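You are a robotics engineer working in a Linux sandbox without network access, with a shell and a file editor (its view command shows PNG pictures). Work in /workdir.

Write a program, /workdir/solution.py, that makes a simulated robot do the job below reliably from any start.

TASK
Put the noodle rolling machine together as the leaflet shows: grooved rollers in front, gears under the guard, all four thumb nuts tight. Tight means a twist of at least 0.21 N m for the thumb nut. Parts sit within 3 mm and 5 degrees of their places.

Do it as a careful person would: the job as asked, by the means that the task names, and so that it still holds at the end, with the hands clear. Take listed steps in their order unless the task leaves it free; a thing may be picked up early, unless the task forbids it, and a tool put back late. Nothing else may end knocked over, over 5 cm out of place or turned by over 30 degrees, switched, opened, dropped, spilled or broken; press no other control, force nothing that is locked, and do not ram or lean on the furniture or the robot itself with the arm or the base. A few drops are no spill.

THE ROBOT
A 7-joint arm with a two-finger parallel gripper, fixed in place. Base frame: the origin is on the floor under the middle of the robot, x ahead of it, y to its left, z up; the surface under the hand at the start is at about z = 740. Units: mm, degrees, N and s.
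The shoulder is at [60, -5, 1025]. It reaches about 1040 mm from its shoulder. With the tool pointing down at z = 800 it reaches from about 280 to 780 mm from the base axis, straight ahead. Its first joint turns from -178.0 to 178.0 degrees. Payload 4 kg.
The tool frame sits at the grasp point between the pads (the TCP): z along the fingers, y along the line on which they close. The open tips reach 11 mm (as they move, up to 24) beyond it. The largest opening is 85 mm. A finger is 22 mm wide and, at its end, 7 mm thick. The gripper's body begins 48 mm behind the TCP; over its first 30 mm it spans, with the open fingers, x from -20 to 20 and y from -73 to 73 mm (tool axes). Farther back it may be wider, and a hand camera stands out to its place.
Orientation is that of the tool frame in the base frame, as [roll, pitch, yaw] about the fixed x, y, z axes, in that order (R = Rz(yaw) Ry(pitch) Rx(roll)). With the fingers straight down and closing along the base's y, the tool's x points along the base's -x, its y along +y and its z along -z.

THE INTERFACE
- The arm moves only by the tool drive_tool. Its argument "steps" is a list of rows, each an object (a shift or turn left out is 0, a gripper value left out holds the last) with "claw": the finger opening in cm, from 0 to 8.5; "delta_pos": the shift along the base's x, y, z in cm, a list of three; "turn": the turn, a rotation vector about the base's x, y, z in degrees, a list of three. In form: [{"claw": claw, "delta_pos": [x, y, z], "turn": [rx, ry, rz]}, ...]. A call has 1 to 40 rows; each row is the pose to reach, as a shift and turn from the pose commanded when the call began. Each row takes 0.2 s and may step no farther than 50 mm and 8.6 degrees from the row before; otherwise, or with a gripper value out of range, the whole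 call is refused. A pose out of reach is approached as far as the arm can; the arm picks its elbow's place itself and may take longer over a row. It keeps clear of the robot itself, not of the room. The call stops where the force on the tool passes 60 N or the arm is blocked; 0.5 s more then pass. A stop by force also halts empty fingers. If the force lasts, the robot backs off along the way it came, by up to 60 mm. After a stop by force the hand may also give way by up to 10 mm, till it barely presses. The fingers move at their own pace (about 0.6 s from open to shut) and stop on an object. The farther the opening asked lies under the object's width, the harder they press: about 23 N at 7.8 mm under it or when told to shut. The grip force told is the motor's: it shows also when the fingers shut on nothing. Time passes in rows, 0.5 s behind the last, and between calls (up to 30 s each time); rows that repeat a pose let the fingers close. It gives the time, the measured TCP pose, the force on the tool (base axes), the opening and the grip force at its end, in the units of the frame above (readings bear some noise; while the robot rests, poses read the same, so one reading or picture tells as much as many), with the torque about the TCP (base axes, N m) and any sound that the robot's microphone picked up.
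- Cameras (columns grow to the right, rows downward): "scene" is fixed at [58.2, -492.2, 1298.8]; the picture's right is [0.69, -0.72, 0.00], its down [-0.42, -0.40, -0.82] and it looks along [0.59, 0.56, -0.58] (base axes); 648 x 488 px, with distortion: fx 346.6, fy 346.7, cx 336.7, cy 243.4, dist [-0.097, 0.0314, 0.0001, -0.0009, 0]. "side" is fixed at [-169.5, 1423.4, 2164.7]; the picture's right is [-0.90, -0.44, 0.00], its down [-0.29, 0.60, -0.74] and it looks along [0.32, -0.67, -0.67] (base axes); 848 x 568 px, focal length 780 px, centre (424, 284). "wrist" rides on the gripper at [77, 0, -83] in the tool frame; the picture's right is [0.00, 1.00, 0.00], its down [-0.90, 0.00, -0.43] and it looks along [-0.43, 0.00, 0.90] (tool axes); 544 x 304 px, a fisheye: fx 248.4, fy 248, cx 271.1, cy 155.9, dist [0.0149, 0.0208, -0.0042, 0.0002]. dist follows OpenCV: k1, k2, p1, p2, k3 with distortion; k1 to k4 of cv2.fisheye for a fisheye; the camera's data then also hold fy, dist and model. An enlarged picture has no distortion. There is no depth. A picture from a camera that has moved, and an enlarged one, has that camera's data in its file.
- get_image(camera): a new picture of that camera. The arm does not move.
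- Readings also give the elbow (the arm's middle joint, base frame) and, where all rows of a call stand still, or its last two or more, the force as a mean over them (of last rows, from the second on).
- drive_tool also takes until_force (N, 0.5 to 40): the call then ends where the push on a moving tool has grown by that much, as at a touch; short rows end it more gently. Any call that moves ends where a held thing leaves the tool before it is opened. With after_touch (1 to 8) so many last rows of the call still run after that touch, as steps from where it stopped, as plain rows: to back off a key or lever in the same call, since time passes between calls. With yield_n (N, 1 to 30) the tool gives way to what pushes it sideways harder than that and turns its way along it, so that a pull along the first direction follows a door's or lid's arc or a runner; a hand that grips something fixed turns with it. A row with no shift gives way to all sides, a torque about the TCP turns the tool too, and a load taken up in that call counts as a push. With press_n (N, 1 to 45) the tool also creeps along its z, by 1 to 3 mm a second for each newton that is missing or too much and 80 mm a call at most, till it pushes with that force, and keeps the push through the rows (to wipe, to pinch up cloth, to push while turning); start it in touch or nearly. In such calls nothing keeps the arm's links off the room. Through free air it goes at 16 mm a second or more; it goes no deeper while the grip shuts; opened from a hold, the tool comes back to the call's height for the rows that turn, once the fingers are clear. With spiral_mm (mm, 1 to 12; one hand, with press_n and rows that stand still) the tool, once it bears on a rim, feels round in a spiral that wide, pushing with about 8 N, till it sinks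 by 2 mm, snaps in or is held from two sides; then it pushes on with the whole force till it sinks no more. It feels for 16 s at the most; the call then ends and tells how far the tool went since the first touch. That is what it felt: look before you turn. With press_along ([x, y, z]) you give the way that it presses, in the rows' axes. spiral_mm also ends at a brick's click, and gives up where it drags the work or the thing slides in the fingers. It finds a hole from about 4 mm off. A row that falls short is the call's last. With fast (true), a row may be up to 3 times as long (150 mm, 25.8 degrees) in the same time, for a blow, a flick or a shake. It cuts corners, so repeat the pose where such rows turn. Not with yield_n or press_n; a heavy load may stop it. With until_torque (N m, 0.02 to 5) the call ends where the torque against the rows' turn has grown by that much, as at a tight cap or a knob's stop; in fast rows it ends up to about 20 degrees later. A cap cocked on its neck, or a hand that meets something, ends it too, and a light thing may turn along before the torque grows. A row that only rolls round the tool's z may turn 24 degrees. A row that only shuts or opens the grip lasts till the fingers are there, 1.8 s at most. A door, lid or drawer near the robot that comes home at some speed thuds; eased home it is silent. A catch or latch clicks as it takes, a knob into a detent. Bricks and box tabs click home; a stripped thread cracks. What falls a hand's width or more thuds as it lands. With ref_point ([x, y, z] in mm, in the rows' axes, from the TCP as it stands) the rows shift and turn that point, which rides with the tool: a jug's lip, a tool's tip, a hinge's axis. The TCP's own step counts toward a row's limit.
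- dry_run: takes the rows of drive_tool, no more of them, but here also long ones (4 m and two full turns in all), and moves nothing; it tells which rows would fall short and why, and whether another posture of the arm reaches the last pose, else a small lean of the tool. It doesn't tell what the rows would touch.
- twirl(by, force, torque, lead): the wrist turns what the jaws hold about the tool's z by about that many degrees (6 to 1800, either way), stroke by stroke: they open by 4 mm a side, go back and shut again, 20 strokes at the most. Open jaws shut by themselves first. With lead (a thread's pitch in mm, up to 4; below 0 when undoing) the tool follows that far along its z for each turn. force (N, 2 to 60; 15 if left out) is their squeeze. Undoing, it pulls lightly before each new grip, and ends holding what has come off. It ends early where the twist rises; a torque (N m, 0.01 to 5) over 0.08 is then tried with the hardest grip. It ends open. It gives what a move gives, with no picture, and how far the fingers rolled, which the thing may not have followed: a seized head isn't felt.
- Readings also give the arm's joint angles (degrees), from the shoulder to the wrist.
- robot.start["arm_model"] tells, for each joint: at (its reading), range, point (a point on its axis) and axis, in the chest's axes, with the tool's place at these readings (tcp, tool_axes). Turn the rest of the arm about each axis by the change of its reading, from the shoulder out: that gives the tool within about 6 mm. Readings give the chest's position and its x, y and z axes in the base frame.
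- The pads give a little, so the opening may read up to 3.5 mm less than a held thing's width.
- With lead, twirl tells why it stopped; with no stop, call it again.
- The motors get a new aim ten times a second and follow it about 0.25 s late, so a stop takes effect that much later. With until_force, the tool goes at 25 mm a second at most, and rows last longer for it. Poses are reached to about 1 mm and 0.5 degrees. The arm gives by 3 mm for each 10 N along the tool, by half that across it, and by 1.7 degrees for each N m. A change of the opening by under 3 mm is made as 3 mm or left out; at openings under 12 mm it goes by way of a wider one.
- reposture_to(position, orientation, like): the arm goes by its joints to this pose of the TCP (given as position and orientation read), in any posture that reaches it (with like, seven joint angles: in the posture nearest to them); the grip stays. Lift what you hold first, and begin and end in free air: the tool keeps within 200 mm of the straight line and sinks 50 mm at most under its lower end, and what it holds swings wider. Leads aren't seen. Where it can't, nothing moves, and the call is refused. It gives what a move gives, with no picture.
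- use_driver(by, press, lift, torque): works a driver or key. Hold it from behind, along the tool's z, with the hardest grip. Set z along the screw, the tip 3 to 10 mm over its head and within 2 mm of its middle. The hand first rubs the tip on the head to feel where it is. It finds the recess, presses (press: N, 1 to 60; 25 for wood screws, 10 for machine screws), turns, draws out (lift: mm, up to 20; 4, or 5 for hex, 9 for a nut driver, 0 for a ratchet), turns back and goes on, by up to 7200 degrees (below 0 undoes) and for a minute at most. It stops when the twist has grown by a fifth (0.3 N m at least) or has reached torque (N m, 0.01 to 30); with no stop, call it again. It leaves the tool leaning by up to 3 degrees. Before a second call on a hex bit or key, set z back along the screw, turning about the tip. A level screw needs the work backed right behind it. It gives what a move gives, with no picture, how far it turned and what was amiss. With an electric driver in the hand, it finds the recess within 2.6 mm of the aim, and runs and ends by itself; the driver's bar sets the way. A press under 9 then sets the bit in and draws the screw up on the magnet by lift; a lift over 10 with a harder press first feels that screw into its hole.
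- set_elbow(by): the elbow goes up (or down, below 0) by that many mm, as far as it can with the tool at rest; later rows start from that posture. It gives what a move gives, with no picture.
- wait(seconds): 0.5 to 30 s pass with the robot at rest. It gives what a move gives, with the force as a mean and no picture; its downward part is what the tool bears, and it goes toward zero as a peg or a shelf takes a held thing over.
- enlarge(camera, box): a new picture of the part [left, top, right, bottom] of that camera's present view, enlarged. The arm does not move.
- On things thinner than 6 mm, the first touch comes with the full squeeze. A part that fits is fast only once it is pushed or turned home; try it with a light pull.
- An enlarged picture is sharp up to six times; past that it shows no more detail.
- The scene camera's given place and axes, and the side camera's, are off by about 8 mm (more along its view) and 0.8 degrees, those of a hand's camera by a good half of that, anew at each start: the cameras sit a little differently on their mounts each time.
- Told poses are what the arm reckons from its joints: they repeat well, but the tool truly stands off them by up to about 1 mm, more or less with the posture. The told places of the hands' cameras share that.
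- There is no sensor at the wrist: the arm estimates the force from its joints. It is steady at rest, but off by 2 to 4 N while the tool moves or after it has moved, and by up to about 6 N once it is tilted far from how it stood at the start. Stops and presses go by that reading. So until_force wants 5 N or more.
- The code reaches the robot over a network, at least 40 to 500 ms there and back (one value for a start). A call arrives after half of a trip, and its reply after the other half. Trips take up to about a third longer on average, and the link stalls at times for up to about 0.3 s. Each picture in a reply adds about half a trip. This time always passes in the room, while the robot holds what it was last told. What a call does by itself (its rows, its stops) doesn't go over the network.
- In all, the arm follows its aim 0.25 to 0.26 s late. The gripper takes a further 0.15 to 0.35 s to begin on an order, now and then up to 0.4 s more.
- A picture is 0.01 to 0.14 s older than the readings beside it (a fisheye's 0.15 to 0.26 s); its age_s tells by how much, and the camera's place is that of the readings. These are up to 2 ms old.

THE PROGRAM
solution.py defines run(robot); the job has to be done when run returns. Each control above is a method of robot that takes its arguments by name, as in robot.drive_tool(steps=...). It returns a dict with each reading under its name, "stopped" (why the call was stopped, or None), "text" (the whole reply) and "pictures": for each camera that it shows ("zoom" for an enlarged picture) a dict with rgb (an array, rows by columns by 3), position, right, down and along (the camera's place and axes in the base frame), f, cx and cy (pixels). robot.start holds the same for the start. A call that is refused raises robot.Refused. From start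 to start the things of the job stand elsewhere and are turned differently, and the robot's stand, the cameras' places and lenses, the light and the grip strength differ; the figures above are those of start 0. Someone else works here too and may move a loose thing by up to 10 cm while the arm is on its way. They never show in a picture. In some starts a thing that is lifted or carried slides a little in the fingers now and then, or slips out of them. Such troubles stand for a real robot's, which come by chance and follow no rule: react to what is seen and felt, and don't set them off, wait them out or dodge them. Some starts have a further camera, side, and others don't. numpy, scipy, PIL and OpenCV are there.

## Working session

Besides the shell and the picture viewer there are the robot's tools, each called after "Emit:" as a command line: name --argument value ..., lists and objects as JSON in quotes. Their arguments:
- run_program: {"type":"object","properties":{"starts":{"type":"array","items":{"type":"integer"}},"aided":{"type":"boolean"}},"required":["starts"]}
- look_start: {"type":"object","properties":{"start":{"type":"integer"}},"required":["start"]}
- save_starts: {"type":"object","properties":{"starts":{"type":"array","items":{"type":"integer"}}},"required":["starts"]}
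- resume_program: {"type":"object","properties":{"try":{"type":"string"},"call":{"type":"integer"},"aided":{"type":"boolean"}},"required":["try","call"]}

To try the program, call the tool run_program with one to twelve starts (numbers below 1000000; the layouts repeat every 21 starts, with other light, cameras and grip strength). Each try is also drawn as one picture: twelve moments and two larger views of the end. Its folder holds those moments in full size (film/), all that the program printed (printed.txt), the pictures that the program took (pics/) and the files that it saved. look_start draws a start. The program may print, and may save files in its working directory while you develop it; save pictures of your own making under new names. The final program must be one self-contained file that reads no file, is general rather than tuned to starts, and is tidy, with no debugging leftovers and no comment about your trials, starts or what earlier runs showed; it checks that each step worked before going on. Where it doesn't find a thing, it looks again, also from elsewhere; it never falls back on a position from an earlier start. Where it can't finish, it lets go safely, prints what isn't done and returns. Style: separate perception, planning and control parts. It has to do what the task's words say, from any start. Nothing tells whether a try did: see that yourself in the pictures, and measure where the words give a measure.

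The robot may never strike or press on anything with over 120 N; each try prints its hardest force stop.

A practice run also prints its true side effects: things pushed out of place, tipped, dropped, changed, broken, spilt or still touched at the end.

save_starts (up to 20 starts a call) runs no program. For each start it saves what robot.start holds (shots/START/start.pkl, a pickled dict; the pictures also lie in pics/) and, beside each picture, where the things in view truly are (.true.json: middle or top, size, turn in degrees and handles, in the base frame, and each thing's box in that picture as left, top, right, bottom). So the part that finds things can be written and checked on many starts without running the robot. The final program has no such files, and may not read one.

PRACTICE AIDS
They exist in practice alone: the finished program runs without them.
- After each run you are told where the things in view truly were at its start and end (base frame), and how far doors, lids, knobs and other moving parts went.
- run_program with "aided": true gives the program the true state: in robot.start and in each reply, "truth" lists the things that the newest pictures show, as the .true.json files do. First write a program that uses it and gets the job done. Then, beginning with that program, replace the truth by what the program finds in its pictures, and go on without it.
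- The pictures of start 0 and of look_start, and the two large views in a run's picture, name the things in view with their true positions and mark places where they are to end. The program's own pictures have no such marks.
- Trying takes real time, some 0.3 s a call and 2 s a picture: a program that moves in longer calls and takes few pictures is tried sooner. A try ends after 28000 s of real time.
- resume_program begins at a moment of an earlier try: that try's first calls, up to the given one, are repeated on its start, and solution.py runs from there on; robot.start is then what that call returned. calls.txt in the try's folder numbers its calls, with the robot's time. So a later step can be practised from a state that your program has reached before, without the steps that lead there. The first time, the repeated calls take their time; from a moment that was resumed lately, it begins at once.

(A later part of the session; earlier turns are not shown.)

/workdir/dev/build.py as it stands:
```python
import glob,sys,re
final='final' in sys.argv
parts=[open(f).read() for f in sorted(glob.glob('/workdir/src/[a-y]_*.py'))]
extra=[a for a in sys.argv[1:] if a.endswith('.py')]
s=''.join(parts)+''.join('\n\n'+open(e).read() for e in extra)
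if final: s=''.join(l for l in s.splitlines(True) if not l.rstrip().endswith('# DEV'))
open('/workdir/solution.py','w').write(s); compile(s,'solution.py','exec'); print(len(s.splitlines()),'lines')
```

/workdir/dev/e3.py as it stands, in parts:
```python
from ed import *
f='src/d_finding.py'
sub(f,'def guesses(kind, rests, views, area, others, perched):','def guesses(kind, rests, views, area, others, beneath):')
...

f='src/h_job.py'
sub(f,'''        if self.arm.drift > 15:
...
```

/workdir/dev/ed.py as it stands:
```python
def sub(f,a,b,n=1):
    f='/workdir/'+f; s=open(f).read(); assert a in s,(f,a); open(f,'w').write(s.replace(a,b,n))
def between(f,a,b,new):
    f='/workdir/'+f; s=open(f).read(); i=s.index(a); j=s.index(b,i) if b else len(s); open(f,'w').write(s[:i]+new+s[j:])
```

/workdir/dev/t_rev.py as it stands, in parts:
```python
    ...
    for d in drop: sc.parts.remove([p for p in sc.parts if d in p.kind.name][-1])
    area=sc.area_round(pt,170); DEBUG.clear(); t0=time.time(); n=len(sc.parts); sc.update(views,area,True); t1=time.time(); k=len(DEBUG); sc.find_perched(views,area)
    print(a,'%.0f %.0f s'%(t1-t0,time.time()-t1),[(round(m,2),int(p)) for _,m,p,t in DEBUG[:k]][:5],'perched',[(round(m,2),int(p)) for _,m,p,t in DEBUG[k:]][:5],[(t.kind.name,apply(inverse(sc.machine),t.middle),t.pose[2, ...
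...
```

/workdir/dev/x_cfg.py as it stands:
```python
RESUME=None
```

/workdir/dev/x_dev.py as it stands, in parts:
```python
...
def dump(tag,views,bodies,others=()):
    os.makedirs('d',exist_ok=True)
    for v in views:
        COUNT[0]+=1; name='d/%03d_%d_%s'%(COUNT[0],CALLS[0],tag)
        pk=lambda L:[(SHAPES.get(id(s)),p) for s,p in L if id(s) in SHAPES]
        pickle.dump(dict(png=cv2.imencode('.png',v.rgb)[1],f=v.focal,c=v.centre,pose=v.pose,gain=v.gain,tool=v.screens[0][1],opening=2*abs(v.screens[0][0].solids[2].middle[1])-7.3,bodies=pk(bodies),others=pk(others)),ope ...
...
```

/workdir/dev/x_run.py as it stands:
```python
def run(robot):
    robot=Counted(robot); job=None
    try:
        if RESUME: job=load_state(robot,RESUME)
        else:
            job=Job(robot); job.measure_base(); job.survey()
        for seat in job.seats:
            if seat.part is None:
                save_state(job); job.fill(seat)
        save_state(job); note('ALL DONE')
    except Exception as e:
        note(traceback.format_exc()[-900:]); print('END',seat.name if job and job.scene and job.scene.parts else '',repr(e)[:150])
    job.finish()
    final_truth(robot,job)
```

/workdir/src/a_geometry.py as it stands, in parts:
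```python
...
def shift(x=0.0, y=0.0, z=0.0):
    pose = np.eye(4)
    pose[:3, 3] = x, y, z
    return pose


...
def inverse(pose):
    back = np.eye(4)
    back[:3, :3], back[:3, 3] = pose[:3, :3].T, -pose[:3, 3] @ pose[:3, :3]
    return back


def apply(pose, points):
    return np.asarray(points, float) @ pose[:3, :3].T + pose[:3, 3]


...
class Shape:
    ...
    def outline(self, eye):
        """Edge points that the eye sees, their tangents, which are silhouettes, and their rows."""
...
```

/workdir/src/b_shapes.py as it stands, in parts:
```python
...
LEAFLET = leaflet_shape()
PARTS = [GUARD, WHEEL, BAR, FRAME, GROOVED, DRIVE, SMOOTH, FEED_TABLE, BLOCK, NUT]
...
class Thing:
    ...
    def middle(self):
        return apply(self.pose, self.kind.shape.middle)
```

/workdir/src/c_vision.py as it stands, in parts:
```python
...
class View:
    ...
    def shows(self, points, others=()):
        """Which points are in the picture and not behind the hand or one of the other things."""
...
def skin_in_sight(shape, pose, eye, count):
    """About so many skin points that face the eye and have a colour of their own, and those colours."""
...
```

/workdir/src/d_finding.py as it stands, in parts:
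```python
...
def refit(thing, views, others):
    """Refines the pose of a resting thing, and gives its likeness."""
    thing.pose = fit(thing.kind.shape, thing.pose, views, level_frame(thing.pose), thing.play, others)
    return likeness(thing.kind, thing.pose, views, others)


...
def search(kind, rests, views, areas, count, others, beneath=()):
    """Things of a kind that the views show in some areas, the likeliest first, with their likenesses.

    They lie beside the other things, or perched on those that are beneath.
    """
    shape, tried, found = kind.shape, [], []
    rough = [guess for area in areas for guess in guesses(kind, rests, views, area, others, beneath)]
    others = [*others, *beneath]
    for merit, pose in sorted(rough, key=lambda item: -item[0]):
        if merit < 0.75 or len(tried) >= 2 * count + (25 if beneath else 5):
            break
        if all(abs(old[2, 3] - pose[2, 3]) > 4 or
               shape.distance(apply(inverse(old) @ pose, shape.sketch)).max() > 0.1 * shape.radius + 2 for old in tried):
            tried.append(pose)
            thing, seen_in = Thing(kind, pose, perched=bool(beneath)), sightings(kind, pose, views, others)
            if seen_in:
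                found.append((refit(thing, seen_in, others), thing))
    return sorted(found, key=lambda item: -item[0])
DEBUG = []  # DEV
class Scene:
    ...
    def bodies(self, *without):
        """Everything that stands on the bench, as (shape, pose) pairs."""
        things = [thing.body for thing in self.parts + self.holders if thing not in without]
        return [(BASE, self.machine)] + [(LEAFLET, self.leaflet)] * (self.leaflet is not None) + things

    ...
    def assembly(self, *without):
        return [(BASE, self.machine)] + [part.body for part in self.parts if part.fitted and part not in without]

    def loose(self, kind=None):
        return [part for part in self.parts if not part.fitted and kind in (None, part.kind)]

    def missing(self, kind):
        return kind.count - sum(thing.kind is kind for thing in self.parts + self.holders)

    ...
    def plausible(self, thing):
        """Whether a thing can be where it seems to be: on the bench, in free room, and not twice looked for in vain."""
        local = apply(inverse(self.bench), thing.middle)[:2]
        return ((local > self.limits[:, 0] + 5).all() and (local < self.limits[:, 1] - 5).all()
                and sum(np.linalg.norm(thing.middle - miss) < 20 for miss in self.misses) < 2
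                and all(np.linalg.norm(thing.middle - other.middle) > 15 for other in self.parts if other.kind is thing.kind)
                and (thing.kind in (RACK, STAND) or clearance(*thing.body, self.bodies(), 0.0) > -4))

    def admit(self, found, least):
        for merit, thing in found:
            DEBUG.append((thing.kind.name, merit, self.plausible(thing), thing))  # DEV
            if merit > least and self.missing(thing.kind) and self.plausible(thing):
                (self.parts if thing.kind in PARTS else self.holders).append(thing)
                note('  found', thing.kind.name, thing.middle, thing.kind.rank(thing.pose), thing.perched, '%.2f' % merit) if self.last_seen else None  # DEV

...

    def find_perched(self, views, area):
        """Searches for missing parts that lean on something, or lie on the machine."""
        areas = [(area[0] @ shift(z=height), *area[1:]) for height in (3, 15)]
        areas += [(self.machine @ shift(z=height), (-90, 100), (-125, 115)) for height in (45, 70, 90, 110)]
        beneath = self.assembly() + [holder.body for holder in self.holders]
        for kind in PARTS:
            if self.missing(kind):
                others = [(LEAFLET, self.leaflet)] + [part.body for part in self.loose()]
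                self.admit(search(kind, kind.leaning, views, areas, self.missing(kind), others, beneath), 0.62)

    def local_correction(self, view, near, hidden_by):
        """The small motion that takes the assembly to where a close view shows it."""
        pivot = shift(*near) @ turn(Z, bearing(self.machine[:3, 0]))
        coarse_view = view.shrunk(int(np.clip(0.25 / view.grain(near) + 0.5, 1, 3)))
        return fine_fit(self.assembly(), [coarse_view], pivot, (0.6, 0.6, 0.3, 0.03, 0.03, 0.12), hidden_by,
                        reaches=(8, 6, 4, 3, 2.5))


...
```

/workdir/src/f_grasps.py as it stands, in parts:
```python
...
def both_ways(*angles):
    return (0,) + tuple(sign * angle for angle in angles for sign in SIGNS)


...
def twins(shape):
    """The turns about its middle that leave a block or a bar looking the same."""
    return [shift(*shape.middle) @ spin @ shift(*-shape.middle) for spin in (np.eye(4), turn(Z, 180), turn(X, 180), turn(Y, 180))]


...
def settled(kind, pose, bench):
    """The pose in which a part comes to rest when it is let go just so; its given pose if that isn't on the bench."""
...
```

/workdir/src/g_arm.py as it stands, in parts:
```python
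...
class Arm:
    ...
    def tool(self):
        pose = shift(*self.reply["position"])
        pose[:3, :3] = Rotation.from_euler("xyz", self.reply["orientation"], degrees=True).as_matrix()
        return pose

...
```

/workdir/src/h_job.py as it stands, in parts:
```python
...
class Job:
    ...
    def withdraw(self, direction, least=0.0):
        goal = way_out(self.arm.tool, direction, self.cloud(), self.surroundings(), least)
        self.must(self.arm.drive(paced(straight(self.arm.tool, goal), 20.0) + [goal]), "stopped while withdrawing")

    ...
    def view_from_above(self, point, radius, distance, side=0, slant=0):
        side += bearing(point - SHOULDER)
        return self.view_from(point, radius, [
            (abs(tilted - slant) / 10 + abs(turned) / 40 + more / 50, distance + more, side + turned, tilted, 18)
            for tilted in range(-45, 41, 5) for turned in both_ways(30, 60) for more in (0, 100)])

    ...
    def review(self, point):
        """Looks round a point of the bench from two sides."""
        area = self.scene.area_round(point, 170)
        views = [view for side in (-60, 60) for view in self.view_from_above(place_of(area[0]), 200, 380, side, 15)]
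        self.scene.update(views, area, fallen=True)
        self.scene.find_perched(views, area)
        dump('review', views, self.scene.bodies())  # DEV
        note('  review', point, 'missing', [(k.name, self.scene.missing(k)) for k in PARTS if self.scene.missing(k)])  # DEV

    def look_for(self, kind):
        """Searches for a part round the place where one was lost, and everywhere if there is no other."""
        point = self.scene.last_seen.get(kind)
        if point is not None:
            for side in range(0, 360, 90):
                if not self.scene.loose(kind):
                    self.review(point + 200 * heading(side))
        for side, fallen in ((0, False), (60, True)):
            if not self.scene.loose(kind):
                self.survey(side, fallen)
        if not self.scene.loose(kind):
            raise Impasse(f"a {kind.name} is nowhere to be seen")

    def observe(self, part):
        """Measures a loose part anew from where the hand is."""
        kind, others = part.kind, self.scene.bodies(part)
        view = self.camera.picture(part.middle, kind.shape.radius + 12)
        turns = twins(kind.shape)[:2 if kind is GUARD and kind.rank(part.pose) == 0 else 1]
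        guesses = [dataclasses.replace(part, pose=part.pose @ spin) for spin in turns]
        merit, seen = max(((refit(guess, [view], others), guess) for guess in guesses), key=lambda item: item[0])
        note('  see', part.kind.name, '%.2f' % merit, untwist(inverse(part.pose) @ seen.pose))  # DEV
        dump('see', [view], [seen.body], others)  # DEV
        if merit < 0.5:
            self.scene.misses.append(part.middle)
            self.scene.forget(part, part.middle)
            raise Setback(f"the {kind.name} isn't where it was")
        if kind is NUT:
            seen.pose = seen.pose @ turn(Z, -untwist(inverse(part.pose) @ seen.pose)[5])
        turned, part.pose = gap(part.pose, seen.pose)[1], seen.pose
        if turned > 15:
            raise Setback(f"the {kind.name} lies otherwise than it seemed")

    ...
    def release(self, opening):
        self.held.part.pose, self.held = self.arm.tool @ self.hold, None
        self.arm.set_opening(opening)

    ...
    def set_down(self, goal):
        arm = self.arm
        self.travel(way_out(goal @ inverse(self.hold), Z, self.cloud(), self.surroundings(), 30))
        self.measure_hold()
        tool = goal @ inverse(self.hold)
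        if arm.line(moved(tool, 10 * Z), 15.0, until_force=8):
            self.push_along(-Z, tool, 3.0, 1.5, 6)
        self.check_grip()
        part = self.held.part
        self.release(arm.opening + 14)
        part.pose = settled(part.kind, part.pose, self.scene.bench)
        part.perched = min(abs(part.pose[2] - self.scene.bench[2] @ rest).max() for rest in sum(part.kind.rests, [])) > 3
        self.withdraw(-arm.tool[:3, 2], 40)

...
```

```bash
cd /workdir/dev && export OMP_NUM_THREADS=1 && cat > e4.py <<'E'
from ed import *
f='src/h_job.py'
between(f,'''        part = self.held.part
        self.release(arm.opening + 14)''','        self.withdraw(-arm.tool[:3, 2], 40)','''        part = self.held.part
        part.perched &= goal is part.pose
        self.release(arm.opening + 14)
        part.pose = goal if part.perched else settled(part.kind, goal, self.scene.bench)
''')
sub(f,'''        self.scene.find_perched(views, area)
''','''        for part in self.scene.find_perched(views, self.scene.perches(area)):
            self.examine(part)
''')
sub(f,'''    def look_for(self, kind):''','''    def examine(self, part):
        """Finds a perched part anew in close views from all sides."""
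        radius, foot = part.kind.shape.radius, np.r_[part.middle[:2], apply(part.pose, part.kind.shape.sketch)[:, 2].min()]
        views = [view for side, slant in ((-85, 25), (0, 10), (85, 25), (0, -25))
                 for view in self.view_from_above(part.middle, radius + 30, 170 + 1.5 * radius, side, slant)]
        self.scene.parts.remove(part)
        self.scene.find_perched(views, [(shift(*foot + height * Z), (-25, 25), (-25, 25)) for height in both_ways(8)])
        dump('examine', views, self.scene.bodies())  # DEV

    def look_for(self, kind):''')
sub(f,'''        turns = twins(kind.shape)''','''        if view.shows(skin_in_sight(kind.shape, part.pose, view.eye, 40)[0], others).mean() < 0.3:
            return
        turns = twins(kind.shape)''')
sub(f,'self.scene.misses.append(part.middle)','self.scene.misses.append(part.pose)')
f='src/d_finding.py'
sub(f,'sum(np.linalg.norm(thing.middle - miss) < 20 for miss in self.misses) < 2','sum(np.linalg.norm((thing.pose - miss)[:3, 2:] * [40, 1]) < 20 for miss in self.misses) < 2')
between(f,'    def find_perched(','    def local_correction','''    def perches(self, area):
        """The levels at which a part may lie if not flat on the bench: just over an area, and on the machine."""
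        return ([(area[0] @ shift(z=height), *area[1:]) for height in (3, 15)]
                + [(self.machine @ shift(z=height), (-90, 100), (-125, 115)) for height in (45, 70, 90, 110)])

    def find_perched(self, views, areas):
        """Searches for missing parts that lean or lie on something, and gives those found."""
        known, beneath = len(self.parts), self.assembly() + [holder.body for holder in self.holders]
        for kind in PARTS:
            if self.missing(kind):
                others = [(LEAFLET, self.leaflet)] + [part.body for part in self.loose()]
                self.admit(search(kind, kind.leaning, views, areas, self.missing(kind), others, beneath), 0.62)
        return self.parts[known:]

''')
sub(f,'''                found.append((refit(thing, seen_in, others), thing))
    return sorted(found, key=lambda item: -item[0])''','''                merit = refit(thing, seen_in, others)
                explained = np.mean([shape.outline(apply(inverse(thing.pose), view.eye))[2].sum() for view in seen_in])
                found.append((merit * explained ** 0.3, merit, thing))
    return [item[1:] for item in sorted(found, key=lambda item: -item[0])]''')
sub('dev/t_rev.py','sc.find_perched(views,area)','sc.find_perched(views,sc.perches(area))')
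E
python e4.py; timeout 500 python t_rev.py 024_start7:582 024_start7:587 024_start7:591 024_start4:370; ./b.sh x_run.py
```

```text
024_start7:582 2 12 s [(0.86, 0), (0.82, 0), (0.82, 0), (0.78, 0), (0.71, 0)] perched [(0.95, 1), (0.93, 0), (0.85, 0), (0.87, 0), (0.9, 0)] [('gear guard', array([   0.69, -145.51,    6.94]), array([-0.97,  0.01, -0.23]))]
024_start7:587 1 6 s [(0.81, 0), (0.76, 0), (0.77, 0), (0.76, 0), (0.74, 0)] perched [(0.98, 0), (0.97, 0), (0.9, 0), (0.95, 0), (0.89, 1)] [('gear guard', array([   2.84, -148.62,    8.39]), array([-0.95, -0.06, -0.32]))]
024_start7:591 1 6 s [(0.75, 0), (0.65, 0), (0.63, 0), (0.51, 0), (0.39, 0)] perched [(0.99, 0), (0.98, 0), (0.91, 0), (0.88, 0), (0.93, 0)] [('gear guard', array([   4.35, -135.48,   13.06]), array([-0.88, -0.02, -0.47]))]
024_start4:370 0 11 s [] perched [(0.88, 1), (0.86, 0), (0.86, 0), (0.85, 0), (0.85, 0)] [('thumb nut', array([  -6.5 , -115.91,   11.92]), array([-0.29, -0.38,  0.88]))]
2330 lines
```

```bash
cd /workdir; ls; wc -l src/*.py solution.py; ls dev; ls runs | tail -20
```

```text
dev
pics
runs
shots
solution.py
src
src_024
start0
   263 src/a_geometry.py
   223 src/b_shapes.py
   283 src/c_vision.py
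   295 src/d_finding.py
   170 src/e_reach.py
   385 src/f_grasps.py
   161 src/g_arm.py
   475 src/h_job.py
  2330 solution.py
  4585 total
b.sh
ba.py
base.py
base_fit.pkl
bases.pkl
build.py
chk.py
e1.py
e2.py
e3.py
e4.py
ed.py
fit_base.py
fit_parts.py
found0.pkl
found1.pkl
found14.pkl
found17.pkl
found19.pkl
found2.pkl
found4.pkl
found5.pkl
found7.pkl
found8.pkl
lib.py
log12.pkl
mont.py
o1.txt
o2.txt
rect.py
scenes.py
show.py
sumlog.py
t1.py
t2.py
t3.py
t4.py
t5.py
t_base.py
t_det.py
t_knurl.py
t_lay.py
t_mount.py
t_nut.py
t_plan.py
t_rev.py
x_cfg.py
x_dev.py
x_elbow.py
x_exp.py
x_noise.py
x_run.py
x_survey.py
015_start1
016_start1
017_start1
018_start1
019_start1
020_start1
021_start1
022_start1
023_start12
023_start3
023_start5
023_start9
024_start0
024_start10
024_start11
024_start2
024_start4
024_start6
024_start7
024_start8
```

```bash
cd /workdir; cat src/h_job.py
```

```text
# ======================================================================================
# Control: the job
# ======================================================================================

CALIBRATION_VIEWS = [(135, 45, 330), (100, 10, 260), (60, 45, 380), (20, 20, 300), (-20, 0, 380), (-60, 40, 280),
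                     (-100, 15, 400), (-135, 45, 320)]
SURVEY_POINTS = [(-110, -450), (230, -450), (230, -150), (-110, -150), (-110, 150), (230, 150), (230, 450), (-110, 450)]
STROKE = 7.5 * 360 / KNURL_RIDGES  # ends between two ridges, so a nut that turned along looks different
SETBACKS_PER_SEAT = 10


class Job:
    """Looks, picks and places until the machine is together."""

    def __init__(self, robot):
        self.arm = Arm(robot)
        self.camera = HandCamera(self.arm)
        self.scene, self.seats = None, seats_of_leaflet()
        self.held, self.hold = None, None

    # ---- moving through free air ----

    def cloud(self):
        points = hand_cloud(self.arm.opening)
        return np.vstack([points, apply(self.hold, self.held.part.kind.shape.sketch)]) if self.held else points

    def surroundings(self):
        return self.scene.surroundings(*([self.held.part] if self.held else []))

    def check_grip(self):
        if self.held and (self.arm.opening < max(self.held.grasp.width - 6, 0.3) or self.arm.lost_hold):
            self.lose_part("slipped out of the fingers")

    def lose_part(self, how):
        part, self.held = self.held.part, None
        self.scene.forget(part, apply(self.arm.tool @ self.hold, part.kind.shape.middle))
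        raise Setback(f"the {part.kind.name} {how}")

    def must(self, arrived, what):
        self.check_grip()
        if not arrived:
            raise Setback(what)

    def cross(self, goal):
        risk = self.scene.drop_risk if self.held else lambda points: 3 * rise(points[:, 2], BENCH_HEIGHT + 150, BENCH_HEIGHT + 110)
        path = plan_path(self.arm.tool, self.arm.roll, goal, self.cloud(), self.surroundings(), risk)
        if path is None:
            raise Setback("no free path")
        self.must(self.arm.follow(path, 30.0 if self.held else 44.0), "stopped on the way")

    def go_home(self):
        self.cross(home_pose(self.arm.tool))
        if self.arm.drift > 15 and not self.arm.reposture():
            self.cross(home_pose(self.arm.tool, lean=65))  # the wrist can turn over only where it is nearly straight
            self.arm.reposture()
            self.cross(home_pose(self.arm.tool))

    def travel(self, goal):
        """Goes to a pose in free air, and raises the elbow, which drifts aside on the way."""
        try:
            self.cross(goal)
        except Setback:
            if self.arm.reply["stopped"] or self.arm.lost_hold:
                raise
            self.go_home()
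            self.cross(goal)
        if self.arm.drift > 15:
            self.arm.raise_elbow()
        if self.arm.drift > 60:
            self.go_home()
            self.cross(goal)

    def withdraw(self, direction, least=0.0):
        goal = way_out(self.arm.tool, direction, self.cloud(), self.surroundings(), least)
        self.must(self.arm.drive(paced(straight(self.arm.tool, goal), 20.0) + [goal]), "stopped while withdrawing")

    # ---- looking ----

    def view_from(self, point, radius, options):
        tool = best_viewpoint(self.camera.mount, point, options, self.cloud(), self.surroundings())
        if tool is None:
            return []
        self.travel(tool)
        return [self.camera.picture(point, radius)]

    def view_from_above(self, point, radius, distance, side=0, slant=0):
        side += bearing(point - SHOULDER)
        return self.view_from(point, radius, [
            (abs(tilted - slant) / 10 + abs(turned) / 40 + more / 50, distance + more, side + turned, tilted, 18)
            for tilted in range(-45, 41, 5) for turned in both_ways(30, 60) for more in (0, 100)])

    def far_views(self):
        """Views from the cameras in the room, and then from the hand's, high over several sides."""
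        yield from (fixed_view(picture) for name, picture in self.arm.robot.start["pictures"].items() if name != "wrist")
        for side in both_ways(45):
            stances = stances_through([stance_of(self.arm.tool, self.arm.roll), np.r_[480 * heading(side) + 110 * Z, 0, 0, 0]])
            self.arm.follow([self.arm.tool] + [pose_of(stance) for stance in stances])
            yield self.camera.picture(apply(self.arm.tool, 400 * Z), 450)

    def measure_base(self):
        for machine in map(find_base, self.far_views()):
            if machine is not None and self.calibrate_on(machine):
                return
        raise Impasse("the base is nowhere to be seen")

    def calibrate_on(self, machine):
        """Measures the base and the hand camera's place together, from close views; tells whether these show the base."""
        self.scene, middle, views = Scene(machine), apply(machine, (0, -10, 40)), []
        self.go_home()
        for side, slant, distance in CALIBRATION_VIEWS:
            side += bearing(middle - SHOULDER)
            views += self.view_from(middle, 165, [
                (less / 20 + more / 60 + abs(turned) / 20, distance + more, side + turned, slant - less, 25)
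                for less in (0, 10, 20, 30) for more in (0, 50, 100) for turned in both_ways(15)])
        self.camera.gain = bench_gain(views, self.scene.machine)
        for view in views:
            view.gain = self.camera.gain
        for spread in (10, 4):
            found = calibrate(views, self.scene.machine, spread)
            if found is None:
                return False
            self.scene.machine, correction = found
            self.camera.mount = self.camera.mount @ correction
            for view in views:
                view.pose = view.pose @ correction
        return True

    def survey(self, side=0, fallen=False):
        """Looks over the whole bench."""
        views = []
        for x, y in SURVEY_POINTS:
            views += self.view_from_above(apply(self.scene.bench, (x, y, 0)), 275, 540, side)
        if self.scene.leaflet is None:
            self.scene.chart(views)
        self.scene.update(views, (self.scene.bench, *self.scene.limits), fallen)
        dump('survey', views, self.scene.bodies())  # DEV
        note('survey: missing', [(k.name, self.scene.missing(k)) for k in PARTS if self.scene.missing(k)])  # DEV

    def review(self, point):
        """Looks round a point of the bench from two sides."""
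        area = self.scene.area_round(point, 170)
        views = [view for side in (-60, 60) for view in self.view_from_above(place_of(area[0]), 200, 380, side, 15)]
        self.scene.update(views, area, fallen=True)
        for part in self.scene.find_perched(views, self.scene.perches(area)):
            self.examine(part)
        dump('review', views, self.scene.bodies())  # DEV
        note('  review', point, 'missing', [(k.name, self.scene.missing(k)) for k in PARTS if self.scene.missing(k)])  # DEV

    def examine(self, part):
        """Finds a perched part anew in close views from all sides."""
        radius, foot = part.kind.shape.radius, np.r_[part.middle[:2], apply(part.pose, part.kind.shape.sketch)[:, 2].min()]
        views = [view for side, slant in ((-85, 25), (0, 10), (85, 25), (0, -25))
                 for view in self.view_from_above(part.middle, radius + 30, 170 + 1.5 * radius, side, slant)]
        self.scene.parts.remove(part)
        self.scene.find_perched(views, [(shift(*foot + height * Z), (-25, 25), (-25, 25)) for height in both_ways(8)])
        dump('examine', views, self.scene.bodies())  # DEV

    def look_for(self, kind):
        """Searches for a part round the place where one was lost, and everywhere if there is no other."""
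        point = self.scene.last_seen.get(kind)
        if point is not None:
            for side in range(0, 360, 90):
                if not self.scene.loose(kind):
                    self.review(point + 200 * heading(side))
        for side, fallen in ((0, False), (60, True)):
            if not self.scene.loose(kind):
                self.survey(side, fallen)
        if not self.scene.loose(kind):
            raise Impasse(f"a {kind.name} is nowhere to be seen")

    def observe(self, part):
        """Measures a loose part anew from where the hand is."""
        kind, others = part.kind, self.scene.bodies(part)
        view = self.camera.picture(part.middle, kind.shape.radius + 12)
        if view.shows(skin_in_sight(kind.shape, part.pose, view.eye, 40)[0], others).mean() < 0.3:
            return
        turns = twins(kind.shape)[:2 if kind is GUARD and kind.rank(part.pose) == 0 else 1]
        guesses = [dataclasses.replace(part, pose=part.pose @ spin) for spin in turns]
        merit, seen = max(((refit(guess, [view], others), guess) for guess in guesses), key=lambda item: item[0])
        note('  see', part.kind.name, '%.2f' % merit, untwist(inverse(part.pose) @ seen.pose))  # DEV
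        dump('see', [view], [seen.body], others)  # DEV
        if merit < 0.5:
            self.scene.misses.append(part.pose)
            self.scene.forget(part, part.middle)
            raise Setback(f"the {kind.name} isn't where it was")
        if kind is NUT:
            seen.pose = seen.pose @ turn(Z, -untwist(inverse(part.pose) @ seen.pose)[5])
        turned, part.pose = gap(part.pose, seen.pose)[1], seen.pose
        if turned > 15:
            raise Setback(f"the {kind.name} lies otherwise than it seemed")

    def measure_hold(self):
        """Measures how the held part sits in the fingers, where it may have slid."""
        shape, tool = self.held.part.kind.shape, self.arm.tool
        view = self.camera.picture(apply(tool @ self.hold, shape.middle), shape.radius + 10)
        pose, merit = fit_in_hand(self.held.part.kind, tool @ self.hold, view, tool)
        note('  hold %.2f' % merit, untwist(inverse(tool) @ pose @ inverse(self.hold)), 'width', self.arm.opening, 'F', self.arm.force)  # DEV
        dump('hold', [view], [(shape, pose)])  # DEV
        self.check_grip()
        if merit > 0.5:
            self.hold = inverse(tool) @ pose
        return merit > 0.5

    def machine_near(self, seat):
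        """The machine's frame as the hand camera shows it round a seat."""
        scene, target = self.scene, place_of(self.scene.machine @ seat.pose)
        hidden_by = [(self.held.part.kind.shape, self.arm.tool @ self.hold)]
        hidden_by += [part.body for part in scene.loose() if part is not self.held.part]
        if seat.guide is None:
            view = self.camera.picture((target + place_of(scene.machine)) / 2 + 20 * Z, 150)
            machine = scene.local_correction(view, target, hidden_by) @ scene.machine
            dump('machine', [view], [(s, machine @ inverse(scene.machine) @ p) for s, p in scene.assembly()])  # DEV
        else:
            guide = seat.guide.part
            view = self.camera.picture(target + 15 * Z, 70)
            pivot = shift(*target) @ turn(Z, bearing(scene.machine[:3, 0]))
            spread = (0.7, 2.0 if guide.kind is DRIVE else 0.7, 0.3, 0.03, 0.03, 0.2)
            pose = fine_fit([guide.body], [view], pivot, spread, hidden_by + scene.assembly(guide),
                            reaches=(8, 6, 4, 3, 2.5)) @ guide.pose
            dump('machine', [view], [(guide.kind.shape, pose)])  # DEV
            machine = pose @ inverse(seat.guide.nominal(scene.machine, pose))
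        note('  machine', untwist(inverse(scene.machine @ shift(*place_of(seat.pose))) @ machine @ shift(*place_of(seat.pose))))  # DEV
        return machine

    def seen_seated(self, seat, without=None, least=0.45):
        """The pose of the part that is in a seat, as seen from here or else from two more sides; None if none is."""
        shape, others = seat.kind.shape, self.scene.bodies(without)
        middle = apply(self.scene.machine @ seat.pose, shape.middle)
        for side in (None, -60, 60):
            views = ([self.camera.picture(middle, shape.radius + 25)] if side is None else
                     self.view_from_above(middle, shape.radius + 25, 150 + 1.5 * shape.radius, side, 25))
            pose, merit = fit_in_seat(seat, self.scene.machine, views, others) if views else (None, 0)
            if merit > least:
                return pose
        return None

    # ---- handling ----

    def pick(self, move):
        arm, part, grasp = self.arm, move.part, move.grasp
        arm.set_opening(move.opening)
        tool = grasp.on(part.pose)
        self.travel(way_out(tool, -tool[:3, 2], self.cloud(), self.surroundings(), 80))
        self.observe(part)
        tool = grasp.on(part.pose)
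        reached = arm.line(tool @ shift(z=-45), 20.0) and arm.slide(place_of(tool) - place_of(arm.tool), 5.0, until_force=8)
        note('  at grasp', untwist(inverse(tool) @ arm.tool), arm.reply['stopped'])  # DEV
        if reached:
            arm.set_opening(0)
            note('  closed', arm.opening, arm.reply['gripper_force'], untwist(inverse(tool) @ arm.tool), arm.force)  # DEV
        excess, askew = arm.opening - grasp.width, 0.6 * abs(grasp.skew)
        if not reached or not -min(5, grasp.width - 0.3) < excess < 2 + askew:
            arm.set_opening(move.opening)
            self.withdraw(-tool[:3, 2], 80)
            self.scene.forget(part, part.middle)
            raise Setback(f"the grasp on the {part.kind.name} failed")
        if grasp.skew:
            jammed = dataclasses.replace(grasp, skew=grasp.skew * rise(excess, 0, askew))
            part.pose = tool @ inverse(jammed.on(part.pose)) @ part.pose
        miss = place_of(inverse(arm.tool) @ tool) * [1, 0, 1]
        self.held, self.hold = move, shift(*miss) @ inverse(tool) @ part.pose
        self.withdraw(way_up(part, tool, arm.opening, self.scene.obstacles(part)), 20)

    def release(self, opening):
        self.held.part.pose, self.held = self.arm.tool @ self.hold, None
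        self.arm.set_opening(opening)

    def push_along(self, way, goal, beyond, speed, force):
        """Slides along a way to so far beyond a pose, or till it is blocked; gives what is left to that pose."""
        def left():
            return (place_of(goal) - place_of(self.arm.tool)) @ way

        if left() + beyond > 0.3:
            self.arm.slide((left() + beyond) * way, speed, until_force=force)
        note('    push left %.1f' % left(), 'off', (inverse(goal) @ self.arm.tool)[:3, 3], 'F', self.arm.force, self.arm.reply['stopped'])  # DEV
        self.check_grip()
        return left()

    def set_down(self, goal):
        arm = self.arm
        self.travel(way_out(goal @ inverse(self.hold), Z, self.cloud(), self.surroundings(), 30))
        self.measure_hold()
        tool = goal @ inverse(self.hold)
        if arm.line(moved(tool, 10 * Z), 15.0, until_force=8):
            self.push_along(-Z, tool, 3.0, 1.5, 6)
        self.check_grip()
        part = self.held.part
        part.perched &= goal is part.pose
        self.release(arm.opening + 14)
        part.pose = goal if part.perched else settled(part.kind, goal, self.scene.bench)
        self.withdraw(-arm.tool[:3, 2], 40)

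    def enter(self, move):
        """Brings the held part into its seat as far as the hand takes it; gives the tool's pose for that."""
        arm, seat = self.arm, move.seat
        way = self.scene.machine[:3, :3] @ seat.way
        before = moved(move.goal @ inverse(self.hold), -(seat.travel + 10) * way)
        self.travel(way_out(before, Z, self.cloud(), self.surroundings()))
        self.must(self.measure_hold(), f"the {seat.name} isn't seen well in the fingers")
        goal = self.machine_near(seat) @ inverse(self.scene.machine) @ move.goal
        tool = goal @ inverse(self.hold)
        if abs(way[2]) < 0.5:
            self.must(arm.line(moved(tool, -(seat.travel + 10) * way), 15.0), "stopped before the seat")
        arm.aim(moved(tool, -(seat.travel + 3) * way), place_of(self.hold))
        note('  aimed', untwist(inverse(moved(goal, -(seat.travel + 3) * way)) @ arm.tool @ self.hold))  # DEV
        for nudge in ((0, 0, 8), (0, 1.2, 8), (1.2, 0.5, 8), (-1.2, 0.5, 8)):
            if seat.kind is GUARD:  # its foot is too far from the fingers to be felt in
                arm.aim(moved(tool, self.scene.machine[:3, :3] @ nudge), place_of(self.hold))
            if self.push_along(way, tool, seat.press, 1.5, 7) < 2.5:
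                return tool
            if seat.kind is not GUARD:
                arm.feel_in(way)
                note('    felt', [l for l in arm.reply['text'].splitlines() if 'went' in l or 'stopped' in l])  # DEV
        arm.slide((place_of(tool) - place_of(arm.tool)) @ way * way - (seat.travel + 10) * way, 6.0)
        self.must(False, f"the {seat.name} doesn't go in")

    def tighten(self, nut):
        """Screws a thumb nut down to a pose, until the hardest grip slips on it twice without turning it."""
        arm, angles, lead = self.arm, [], STROKE / 360 * THREAD_PITCH
        start = pose_of(np.r_[place_of(nut) + (4.5 + tip_reach(29)) * Z - SHOULDER, 0, 0, STROKE / 2])
        if lean_of(arm.tool) > 3:
            self.withdraw(-arm.tool[:3, 2], 40)
            self.travel(moved(start, 40 * Z))
        else:
            arm.spin(stance_of(arm.tool, arm.roll)[5] - STROKE / 2, 40)
        for stroke in range(24):
            if stroke == 0 or max(gap(arm.tool, start)) > 1.2:
                arm.line(start, 12.0)
            turned = arm.spin(STROKE, 0, lead)
            note('    stroke', stroke, apply(inverse(self.scene.machine), place_of(arm.tool)), 'w', arm.opening, 'F', arm.force, arm.reply['torque'], arm.reply['stopped'], arm.reply['joint angles'])  # DEV
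            if not turned or abs(arm.opening - 28.5) > 3:
                arm.set_opening(40)
                return False
            arm.spin(-STROKE, 40, -lead)
            if stroke >= 10:
                angles.append(knurl_angle(self.camera.picture(apply(nut, NUT.shape.middle), 22), nut))
                note('    knurl %.1f' % angles[-1])  # DEV
            if len(angles) >= 3 and np.abs(wrap(np.diff(angles[-3:]) * KNURL_RIDGES)).max() < 4 * KNURL_RIDGES:
                return True
        return False

    def slide_home(self, part, goal):
        """Pinches the wheel or a roller at its very top, where the fingers clear the machine, and slides it along its axis."""
        arm, axis = self.arm, self.scene.machine[:3, 1]
        closing, width, height = (axis, 16, 36.5) if part.kind is WHEEL else (np.cross(axis, Z), 32, -2)
        rest = (place_of(goal) - place_of(part.pose)) @ axis
        top = place_of(part.pose) + (height + tip_reach(width)) * Z
        tool = min((frame(top, np.cross(s * closing, -Z), s * closing, -Z) for s in SIGNS), key=lambda pose: Posture(pose).strain())
        arm.set_opening(width + 9)
        self.travel(moved(tool, 40 * Z))
        arm.aim(moved(tool, 10 * Z), np.zeros(3))
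        arm.slide(-10 * Z, 3.0, until_force=8)
        arm.set_opening(0)
        note('  home', arm.opening, rest, untwist(inverse(tool) @ arm.tool), arm.force)  # DEV
        for _ in range(2):
            self.push_along(np.sign(rest) * axis, moved(tool, rest * axis), 0.3, 1.5, 7)
        arm.set_opening(width + 5)
        self.withdraw(Z, 60)

    def install(self, move):
        arm, seat, part, machine = self.arm, move.seat, move.part, self.scene.machine
        tool = self.enter(move)
        if seat.kind is GUARD:
            tool = moved(tool, -2 * machine[:3, 1])
            arm.aim(tool, place_of(self.hold))
            self.push_along(-Z, tool, 2.7, 1.0, 5)
        self.release(move.grasp.width + {FEED_TABLE: 4, GUARD: 6}.get(seat.kind, 8))
        let_go, nominal = part.pose, machine @ seat.nominal(machine, part.pose)
        part.pose = let_go if seat.kind is WHEEL else nominal
        if seat.kind is NUT and not any(self.tighten(shift(*let_go[:2, 3], nominal[2, 3])) for _ in range(2)):
            self.withdraw(Z, 60)
            self.scene.forget(part, part.middle)
            raise Setback(f"the {seat.name} doesn't get tight")
        self.withdraw(-arm.tool[:3, 2], 30 if seat.kind is WHEEL else 60)
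        if seat.kind is WHEEL:
            self.slide_home(part, nominal)
        self.confirm(seat, part)

    def confirm(self, seat, part):
        """Checks that a part is in its seat, and sets right what is only out along its axis."""
        for tries_left in (2, 1, 0):
            pose = self.seen_seated(seat, part)
            if pose is None:
                self.scene.forget(part, part.middle)
                raise Setback(f"the {seat.name} isn't seen in its place")
            part.pose, nominal = pose, self.scene.machine @ seat.nominal(self.scene.machine, pose)
            distance, angle = gap(nominal, pose)
            if distance < 1.8 or not tries_left or seat.kind not in (WHEEL, DRIVE, GROOVED) or seat.pose[2, 3] < UPPER_AXLE:
                break
            self.slide_home(part, nominal)
        if distance > 3 or angle > 5:
            raise Setback(f"the {seat.name} is out of its place")
        seat.part, part.fitted = part, True

    # ---- the job as a whole ----

    def recover(self, seat):
        """Looks for what was lost: in the seat, if it was lost over that, and round about."""
        scene = self.scene
        while scene.unreviewed:
            point = scene.unreviewed.pop()
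            over_seat = np.linalg.norm((point - place_of(scene.machine @ seat.pose))[:2]) < 40
            pose = self.seen_seated(seat, least=0.7) if over_seat and scene.missing(seat.kind) and seat.kind is not NUT else None
            if pose is not None:
                scene.parts.append(Thing(seat.kind, pose))
                return self.confirm(seat, scene.parts[-1])
            self.review(point)

    def advance(self, seat):
        """Carries out one move toward filling a seat."""
        if self.held is None:
            self.recover(seat)
            if seat.part is not None:
                return
            self.look_for(seat.kind)
            move = plan_rescue(self.scene, self.seats) or plan_move(self.scene, seat, self.seats)
            if move is None:
                raise Impasse(f"no way is found to fetch the {seat.name}")
            note(seat.name, '<-', move.part.kind.name, move.part.middle, 'seat' if move.seat else 'bench', 'w', move.grasp.width, move.opening, 'lean %.0f' % lean_of(move.part.pose @ move.grasp.tool), 'skew', move.grasp.skew, 't', self.arm.reply['time_s'])  # DEV
            self.pick(move)
        move = self.held
        move.attempts += 1
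        if move.attempts > 2:
            self.set_down(move.part.pose)
        elif move.seat:
            self.install(move)
        else:
            self.set_down(move.goal)

    def fill(self, seat):
        for _ in range(SETBACKS_PER_SEAT):
            try:
                self.advance(seat)
            except Setback as setback:
                print(f"Trying again: {setback}.")
                note('SETBACK', setback)  # DEV
                self.get_clear()
            if seat.part is not None:
                return
        raise Impasse(f"the {seat.name} couldn't be fitted")

    def get_clear(self):
        """Takes the hand out of a tight place."""
        with contextlib.suppress(Setback):
            self.withdraw(Z if self.held else -self.arm.tool[:3, 2], 20)

    def finish(self):
        """Puts back what the hand still holds, or else lowers it where it is, and takes the hand away."""
        arm = self.arm
        with contextlib.suppress(Setback, arm.robot.Refused):
            if self.held:
                self.set_down(self.held.part.pose)
        with contextlib.suppress(Setback, arm.robot.Refused):
            if self.held:
                arm.slide((BENCH_HEIGHT - arm.tool[2, 3]) * Z, 5.0, until_force=6)
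                self.release(arm.opening + 14)
            if self.scene:
                self.get_clear()
                self.cross(home_pose(arm.tool))


def run(robot):
    job = Job(robot)
    try:
        job.measure_base()
        job.survey()
        for seat in job.seats:
            job.fill(seat)
    except (Impasse, Setback, robot.Refused) as reason:
        print(f"Stopped: {reason}.")
    job.finish()
    left = [seat.name for seat in job.seats if seat.part is None]
    print("Not fitted: " + ", ".join(left) + "." if left else "The machine is together.")
```

```bash
cd /workdir/dev; cat b.sh; cat x_run.py; cat x_dev.py; ./b.sh x_run.py; cd ..; python -c "import ast;ast.parse(open('solution.py').read())"; wc -l solution.py
```

```text
#!/bin/bash
# b.sh [runfile] [state]
cd /workdir; echo "RESUME=$([ -n "$2" ] && echo "'/workdir/runs/$2'" || echo None)" > dev/x_cfg.py; python dev/build.py dev/x_dev.py dev/x_cfg.py dev/${1:-x_run.py}
def run(robot):
    robot=Counted(robot); job=None
    try:
        if RESUME: job=load_state(robot,RESUME)
        else:
            job=Job(robot); job.measure_base(); job.survey()
        for seat in job.seats:
            if seat.part is None:
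                save_state(job); job.fill(seat)
        save_state(job); note('ALL DONE')
    except Exception as e:
        note(traceback.format_exc()[-900:]); print('END',seat.name if job and job.scene and job.scene.parts else '',repr(e)[:150])
    job.finish()
    final_truth(robot,job)
import pickle, os, traceback
np.set_printoptions(precision=2, suppress=True, linewidth=250)
COUNT=[0]; CALLS=[0]; LOG=[]
def note(*a):
    LOG.append(' '.join(str(x) for x in a)); open('log.txt','a').write('[%d] %s\n'%(CALLS[0],LOG[-1].replace('stopped in row','row').replace('the force on the tool changed by as much as was asked; the commanded pose now lies on the row\'s line, as far along as the tool got','force')))
KINDS={k.name:k for k in PARTS+[RACK,STAND]}
SHAPES={id(k.shape):k.name for k in KINDS.values()}; SHAPES[id(BASE)]='base'; SHAPES[id(LEAFLET)]='leaflet'
def dump(tag,views,bodies,others=()):
    os.makedirs('d',exist_ok=True)
    for v in views:
        COUNT[0]+=1; name='d/%03d_%d_%s'%(COUNT[0],CALLS[0],tag)
        pk=lambda L:[(SHAPES.get(id(s)),p) for s,p in L if id(s) in SHAPES]
        pickle.dump(dict(png=cv2.imencode('.png',v.rgb)[1],f=v.focal,c=v.centre,pose=v.pose,gain=v.gain,tool=v.screens[0][1],opening=2*abs(v.screens[0][0].solids[2].middle[1])-7.3,bodies=pk(bodies),others=pk(others)),open(name+'.pkl','wb'))
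class Counted:
    def __init__(s,r): s.r=r; s.start=r.start; s.Refused=r.Refused
    def __getattr__(s,n):
        f=getattr(s.r,n)
        def g(**k):
            CALLS[0]+=1; out=f(**k)
            snd=[l for l in out.get('text','').splitlines() if 'sound' in l.lower() or 'heard' in l.lower()]
            if snd: note('   SOUND',snd)
            if 'joint angles' in out and n!='enlarge': open('q.txt','a').write('%d %s t=%.1f %s %s q=%s el=%s F=%s w=%s %s\n'%(CALLS[0],n,out['time_s'],out['position'],out['orientation'],out['joint angles'],out['elbow'],out['force'],out['gripper_width'],out['stopped'] or ''))
            return out
        return g
def save_state(job):
    sc=job.scene; idx={id(p):i for i,p in enumerate(sc.parts)}
    os.makedirs('s',exist_ok=True)
    pickle.dump(dict(machine=sc.machine,limits=sc.limits,leaflet=sc.leaflet,parts=[(p.kind.name,p.pose,p.fitted) for p in sc.parts],perched=[p.perched for p in sc.parts],holders=[(p.kind.name,p.pose,False) for p in sc.holders],
        seats=[idx.get(id(s.part)) for s in job.seats],mount=job.camera.mount,gain=job.camera.gain,lens={**job.camera.lens,'rgb':np.zeros(job.camera.lens['rgb'].shape[:2]+(0,))},last_seen={k.name:v for k,v in sc.last_seen.items()},reply={k:v for k,v in job.arm.reply.items() if k!='pictures'},calls=CALLS[0]),open('s/%d.pkl'%CALLS[0],'wb'))
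def load_state(robot,path):
    d=pickle.load(open(path,'rb')); job=Job.__new__(Job); job.arm=Arm(robot); job.arm.reply=d['reply']
    cam=job.camera=HandCamera.__new__(HandCamera); cam.arm,cam.lens,cam.mount,cam.gain=job.arm,d['lens'],d['mount'],d['gain']
    sc=job.scene=Scene(d['machine']); sc.limits,sc.leaflet,sc.unseen=d['limits'],d['leaflet'],[]
    sc.parts=[Thing(KINDS[n],p,f) for n,p,f in d['parts']]; sc.holders=[Thing(KINDS[n],p) for n,p,f in d['holders']]
    for p,k in zip(sc.parts,d.get('perched',[])): p.perched=k
    sc.last_seen={KINDS[k]:v for k,v in d.get('last_seen',{}).items()}
    job.seats=seats_of_leaflet(); job.held=job.hold=None
    for s,i in zip(job.seats,d['seats']): s.part=None if i is None else sc.parts[i]
    CALLS[0]=d['calls']
    return job
def final_truth(robot,job):
    T={}
    for cam in ('scene','wrist','side'):
        try: r=robot.get_image(camera=cam)
        except Exception: continue
        t=r.get('truth') or []
        for k in (t['things'] if isinstance(t,dict) else t): T[(k['name'],tuple(k['centre']))]=k
    if not T or not job.scene: return
    M=job.scene.machine; rows=[]
    for k in T.values():
        if k['name'] not in KINDS: continue
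        c=apply(inverse(M),k['centre']); d,s=min(((c-apply(s.pose,s.kind.shape.middle),s) for s in job.seats if s.kind.name==k['name']),key=lambda x:np.linalg.norm(x[0])); rows.append((s.name,d,k['centre']))
    m=np.median([d for _,d,_ in rows],axis=0)
    note('TRUTH n=%d bias'%len(rows),m.round(1),[(n,(d-m).round(1).tolist() if np.linalg.norm(d)<20 else c) for n,d,c in rows if np.linalg.norm(d-m)>1.7])
2330 lines
2330 solution.py
```

Emit:
run_program --starts '[0,2,4,6,7,8,10,13,14,15,16,18]' --aided true

```text
start 0: the simulator could not run this start; take another

start 2: the simulator could not run this start; take another

start 4: the simulator could not run this start; take another

start 6: the program did not end by itself; ended at 70 s after 44 calls; force stops 0; side effects: none; picture: runs/025_start6/film.png
truly, at the start (base frame, mm): side frame middle [446.0, -495.0, 787.0], turned 102.0 degrees; clamp bar middle [188.0, -317.0, 746.0], turned -46.0 degrees; side frame middle [297.0, -513.0, 787.0], turned -128.0 degrees; clamp bar middle [235.0, -406.0, 746.0], turned -56.0 degrees; grooved roller middle [569.0, 19.0, 764.0], turned -137.0 degrees; grooved roller middle [611.0, -27.0, 764.0], turned -137.0 degrees; smooth roller middle [653.0, -73.0, 764.0], turned -137.0 degrees; drive roller middle [706.0, -108.0, 764.0], turned -137.0 degrees; bearing block middle [18.0, -518.0, 751.0], turned -15.0 degrees; bearing block middle [145.0, -571.0, 751.0], turned 70.0 degrees; bearing block middle [328.0, -238.0, 751.0], turned -105.0 degrees; bearing block middle [218.0, -593.0, 751.0], turned 3.0 degrees; gear guard middle [402.0, -691.0, 786.0], turned 121.0 degrees; feed table middle [897.0, -236.0, 771.0], turned 38.0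 degrees; hand wheel middle [766.0, -219.0, 786.0], turned -135.0 degrees; thumb nut middle [129.0, -431.0, 747.0], turned -116.0 degrees
truly, at the end (base frame, mm): side frame middle [446.0, -495.0, 787.0], turned 102.0 degrees; clamp bar middle [188.0, -317.0, 746.0], turned -46.0 degrees; side frame middle [297.0, -513.0, 787.0], turned -128.0 degrees; clamp bar middle [235.0, -406.0, 746.0], turned -56.0 degrees; grooved roller middle [569.0, 19.0, 764.0], turned -137.0 degrees; grooved roller middle [611.0, -27.0, 764.0], turned -137.0 degrees; smooth roller middle [653.0, -73.0, 764.0], turned -137.0 degrees; drive roller middle [706.0, -108.0, 764.0], turned -137.0 degrees; bearing block middle [18.0, -518.0, 751.0], turned -15.0 degrees; bearing block middle [145.0, -571.0, 751.0], turned 70.0 degrees; bearing block middle [328.0, -238.0, 751.0], turned -105.0 degrees; bearing block middle [218.0, -593.0, 751.0], turned 3.0 degrees; gear guard middle [402.0, -691.0, 786.0], turned 121.0 degrees; feed table middle [897.0, -236.0, 771.0], turned 38.0 degrees; hand wheel middle [766.0, -219.0, 786.0], turned -135.0 degrees; thumb nut middle [129.0, -431.0, 747.0], turned -116.0 degrees
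calib 8 8 [ 1.16  9.73  9.12  0.29  0.41 -0.14 -0.48  0.27 -6.74 -0.2   0.24 -0.02] rms 1.04
calib 8 8 [-0.01 -0.    0.01 -0.    0.    0.01 -0.03 -0.   -0.01 -0.    0.   -0.01] rms 1.04

start 7: the simulator could not run this start; take another

start 8: the simulator could not run this start; take another

start 10: the simulator could not run this start; take another

start 13: the simulator could not run this start; take another

start 14: the simulator could not run this start; take another

start 15: the simulator could not run this start; take another

start 16: the simulator could not run this start; take another

start 18: the simulator could not run this start; take another
```

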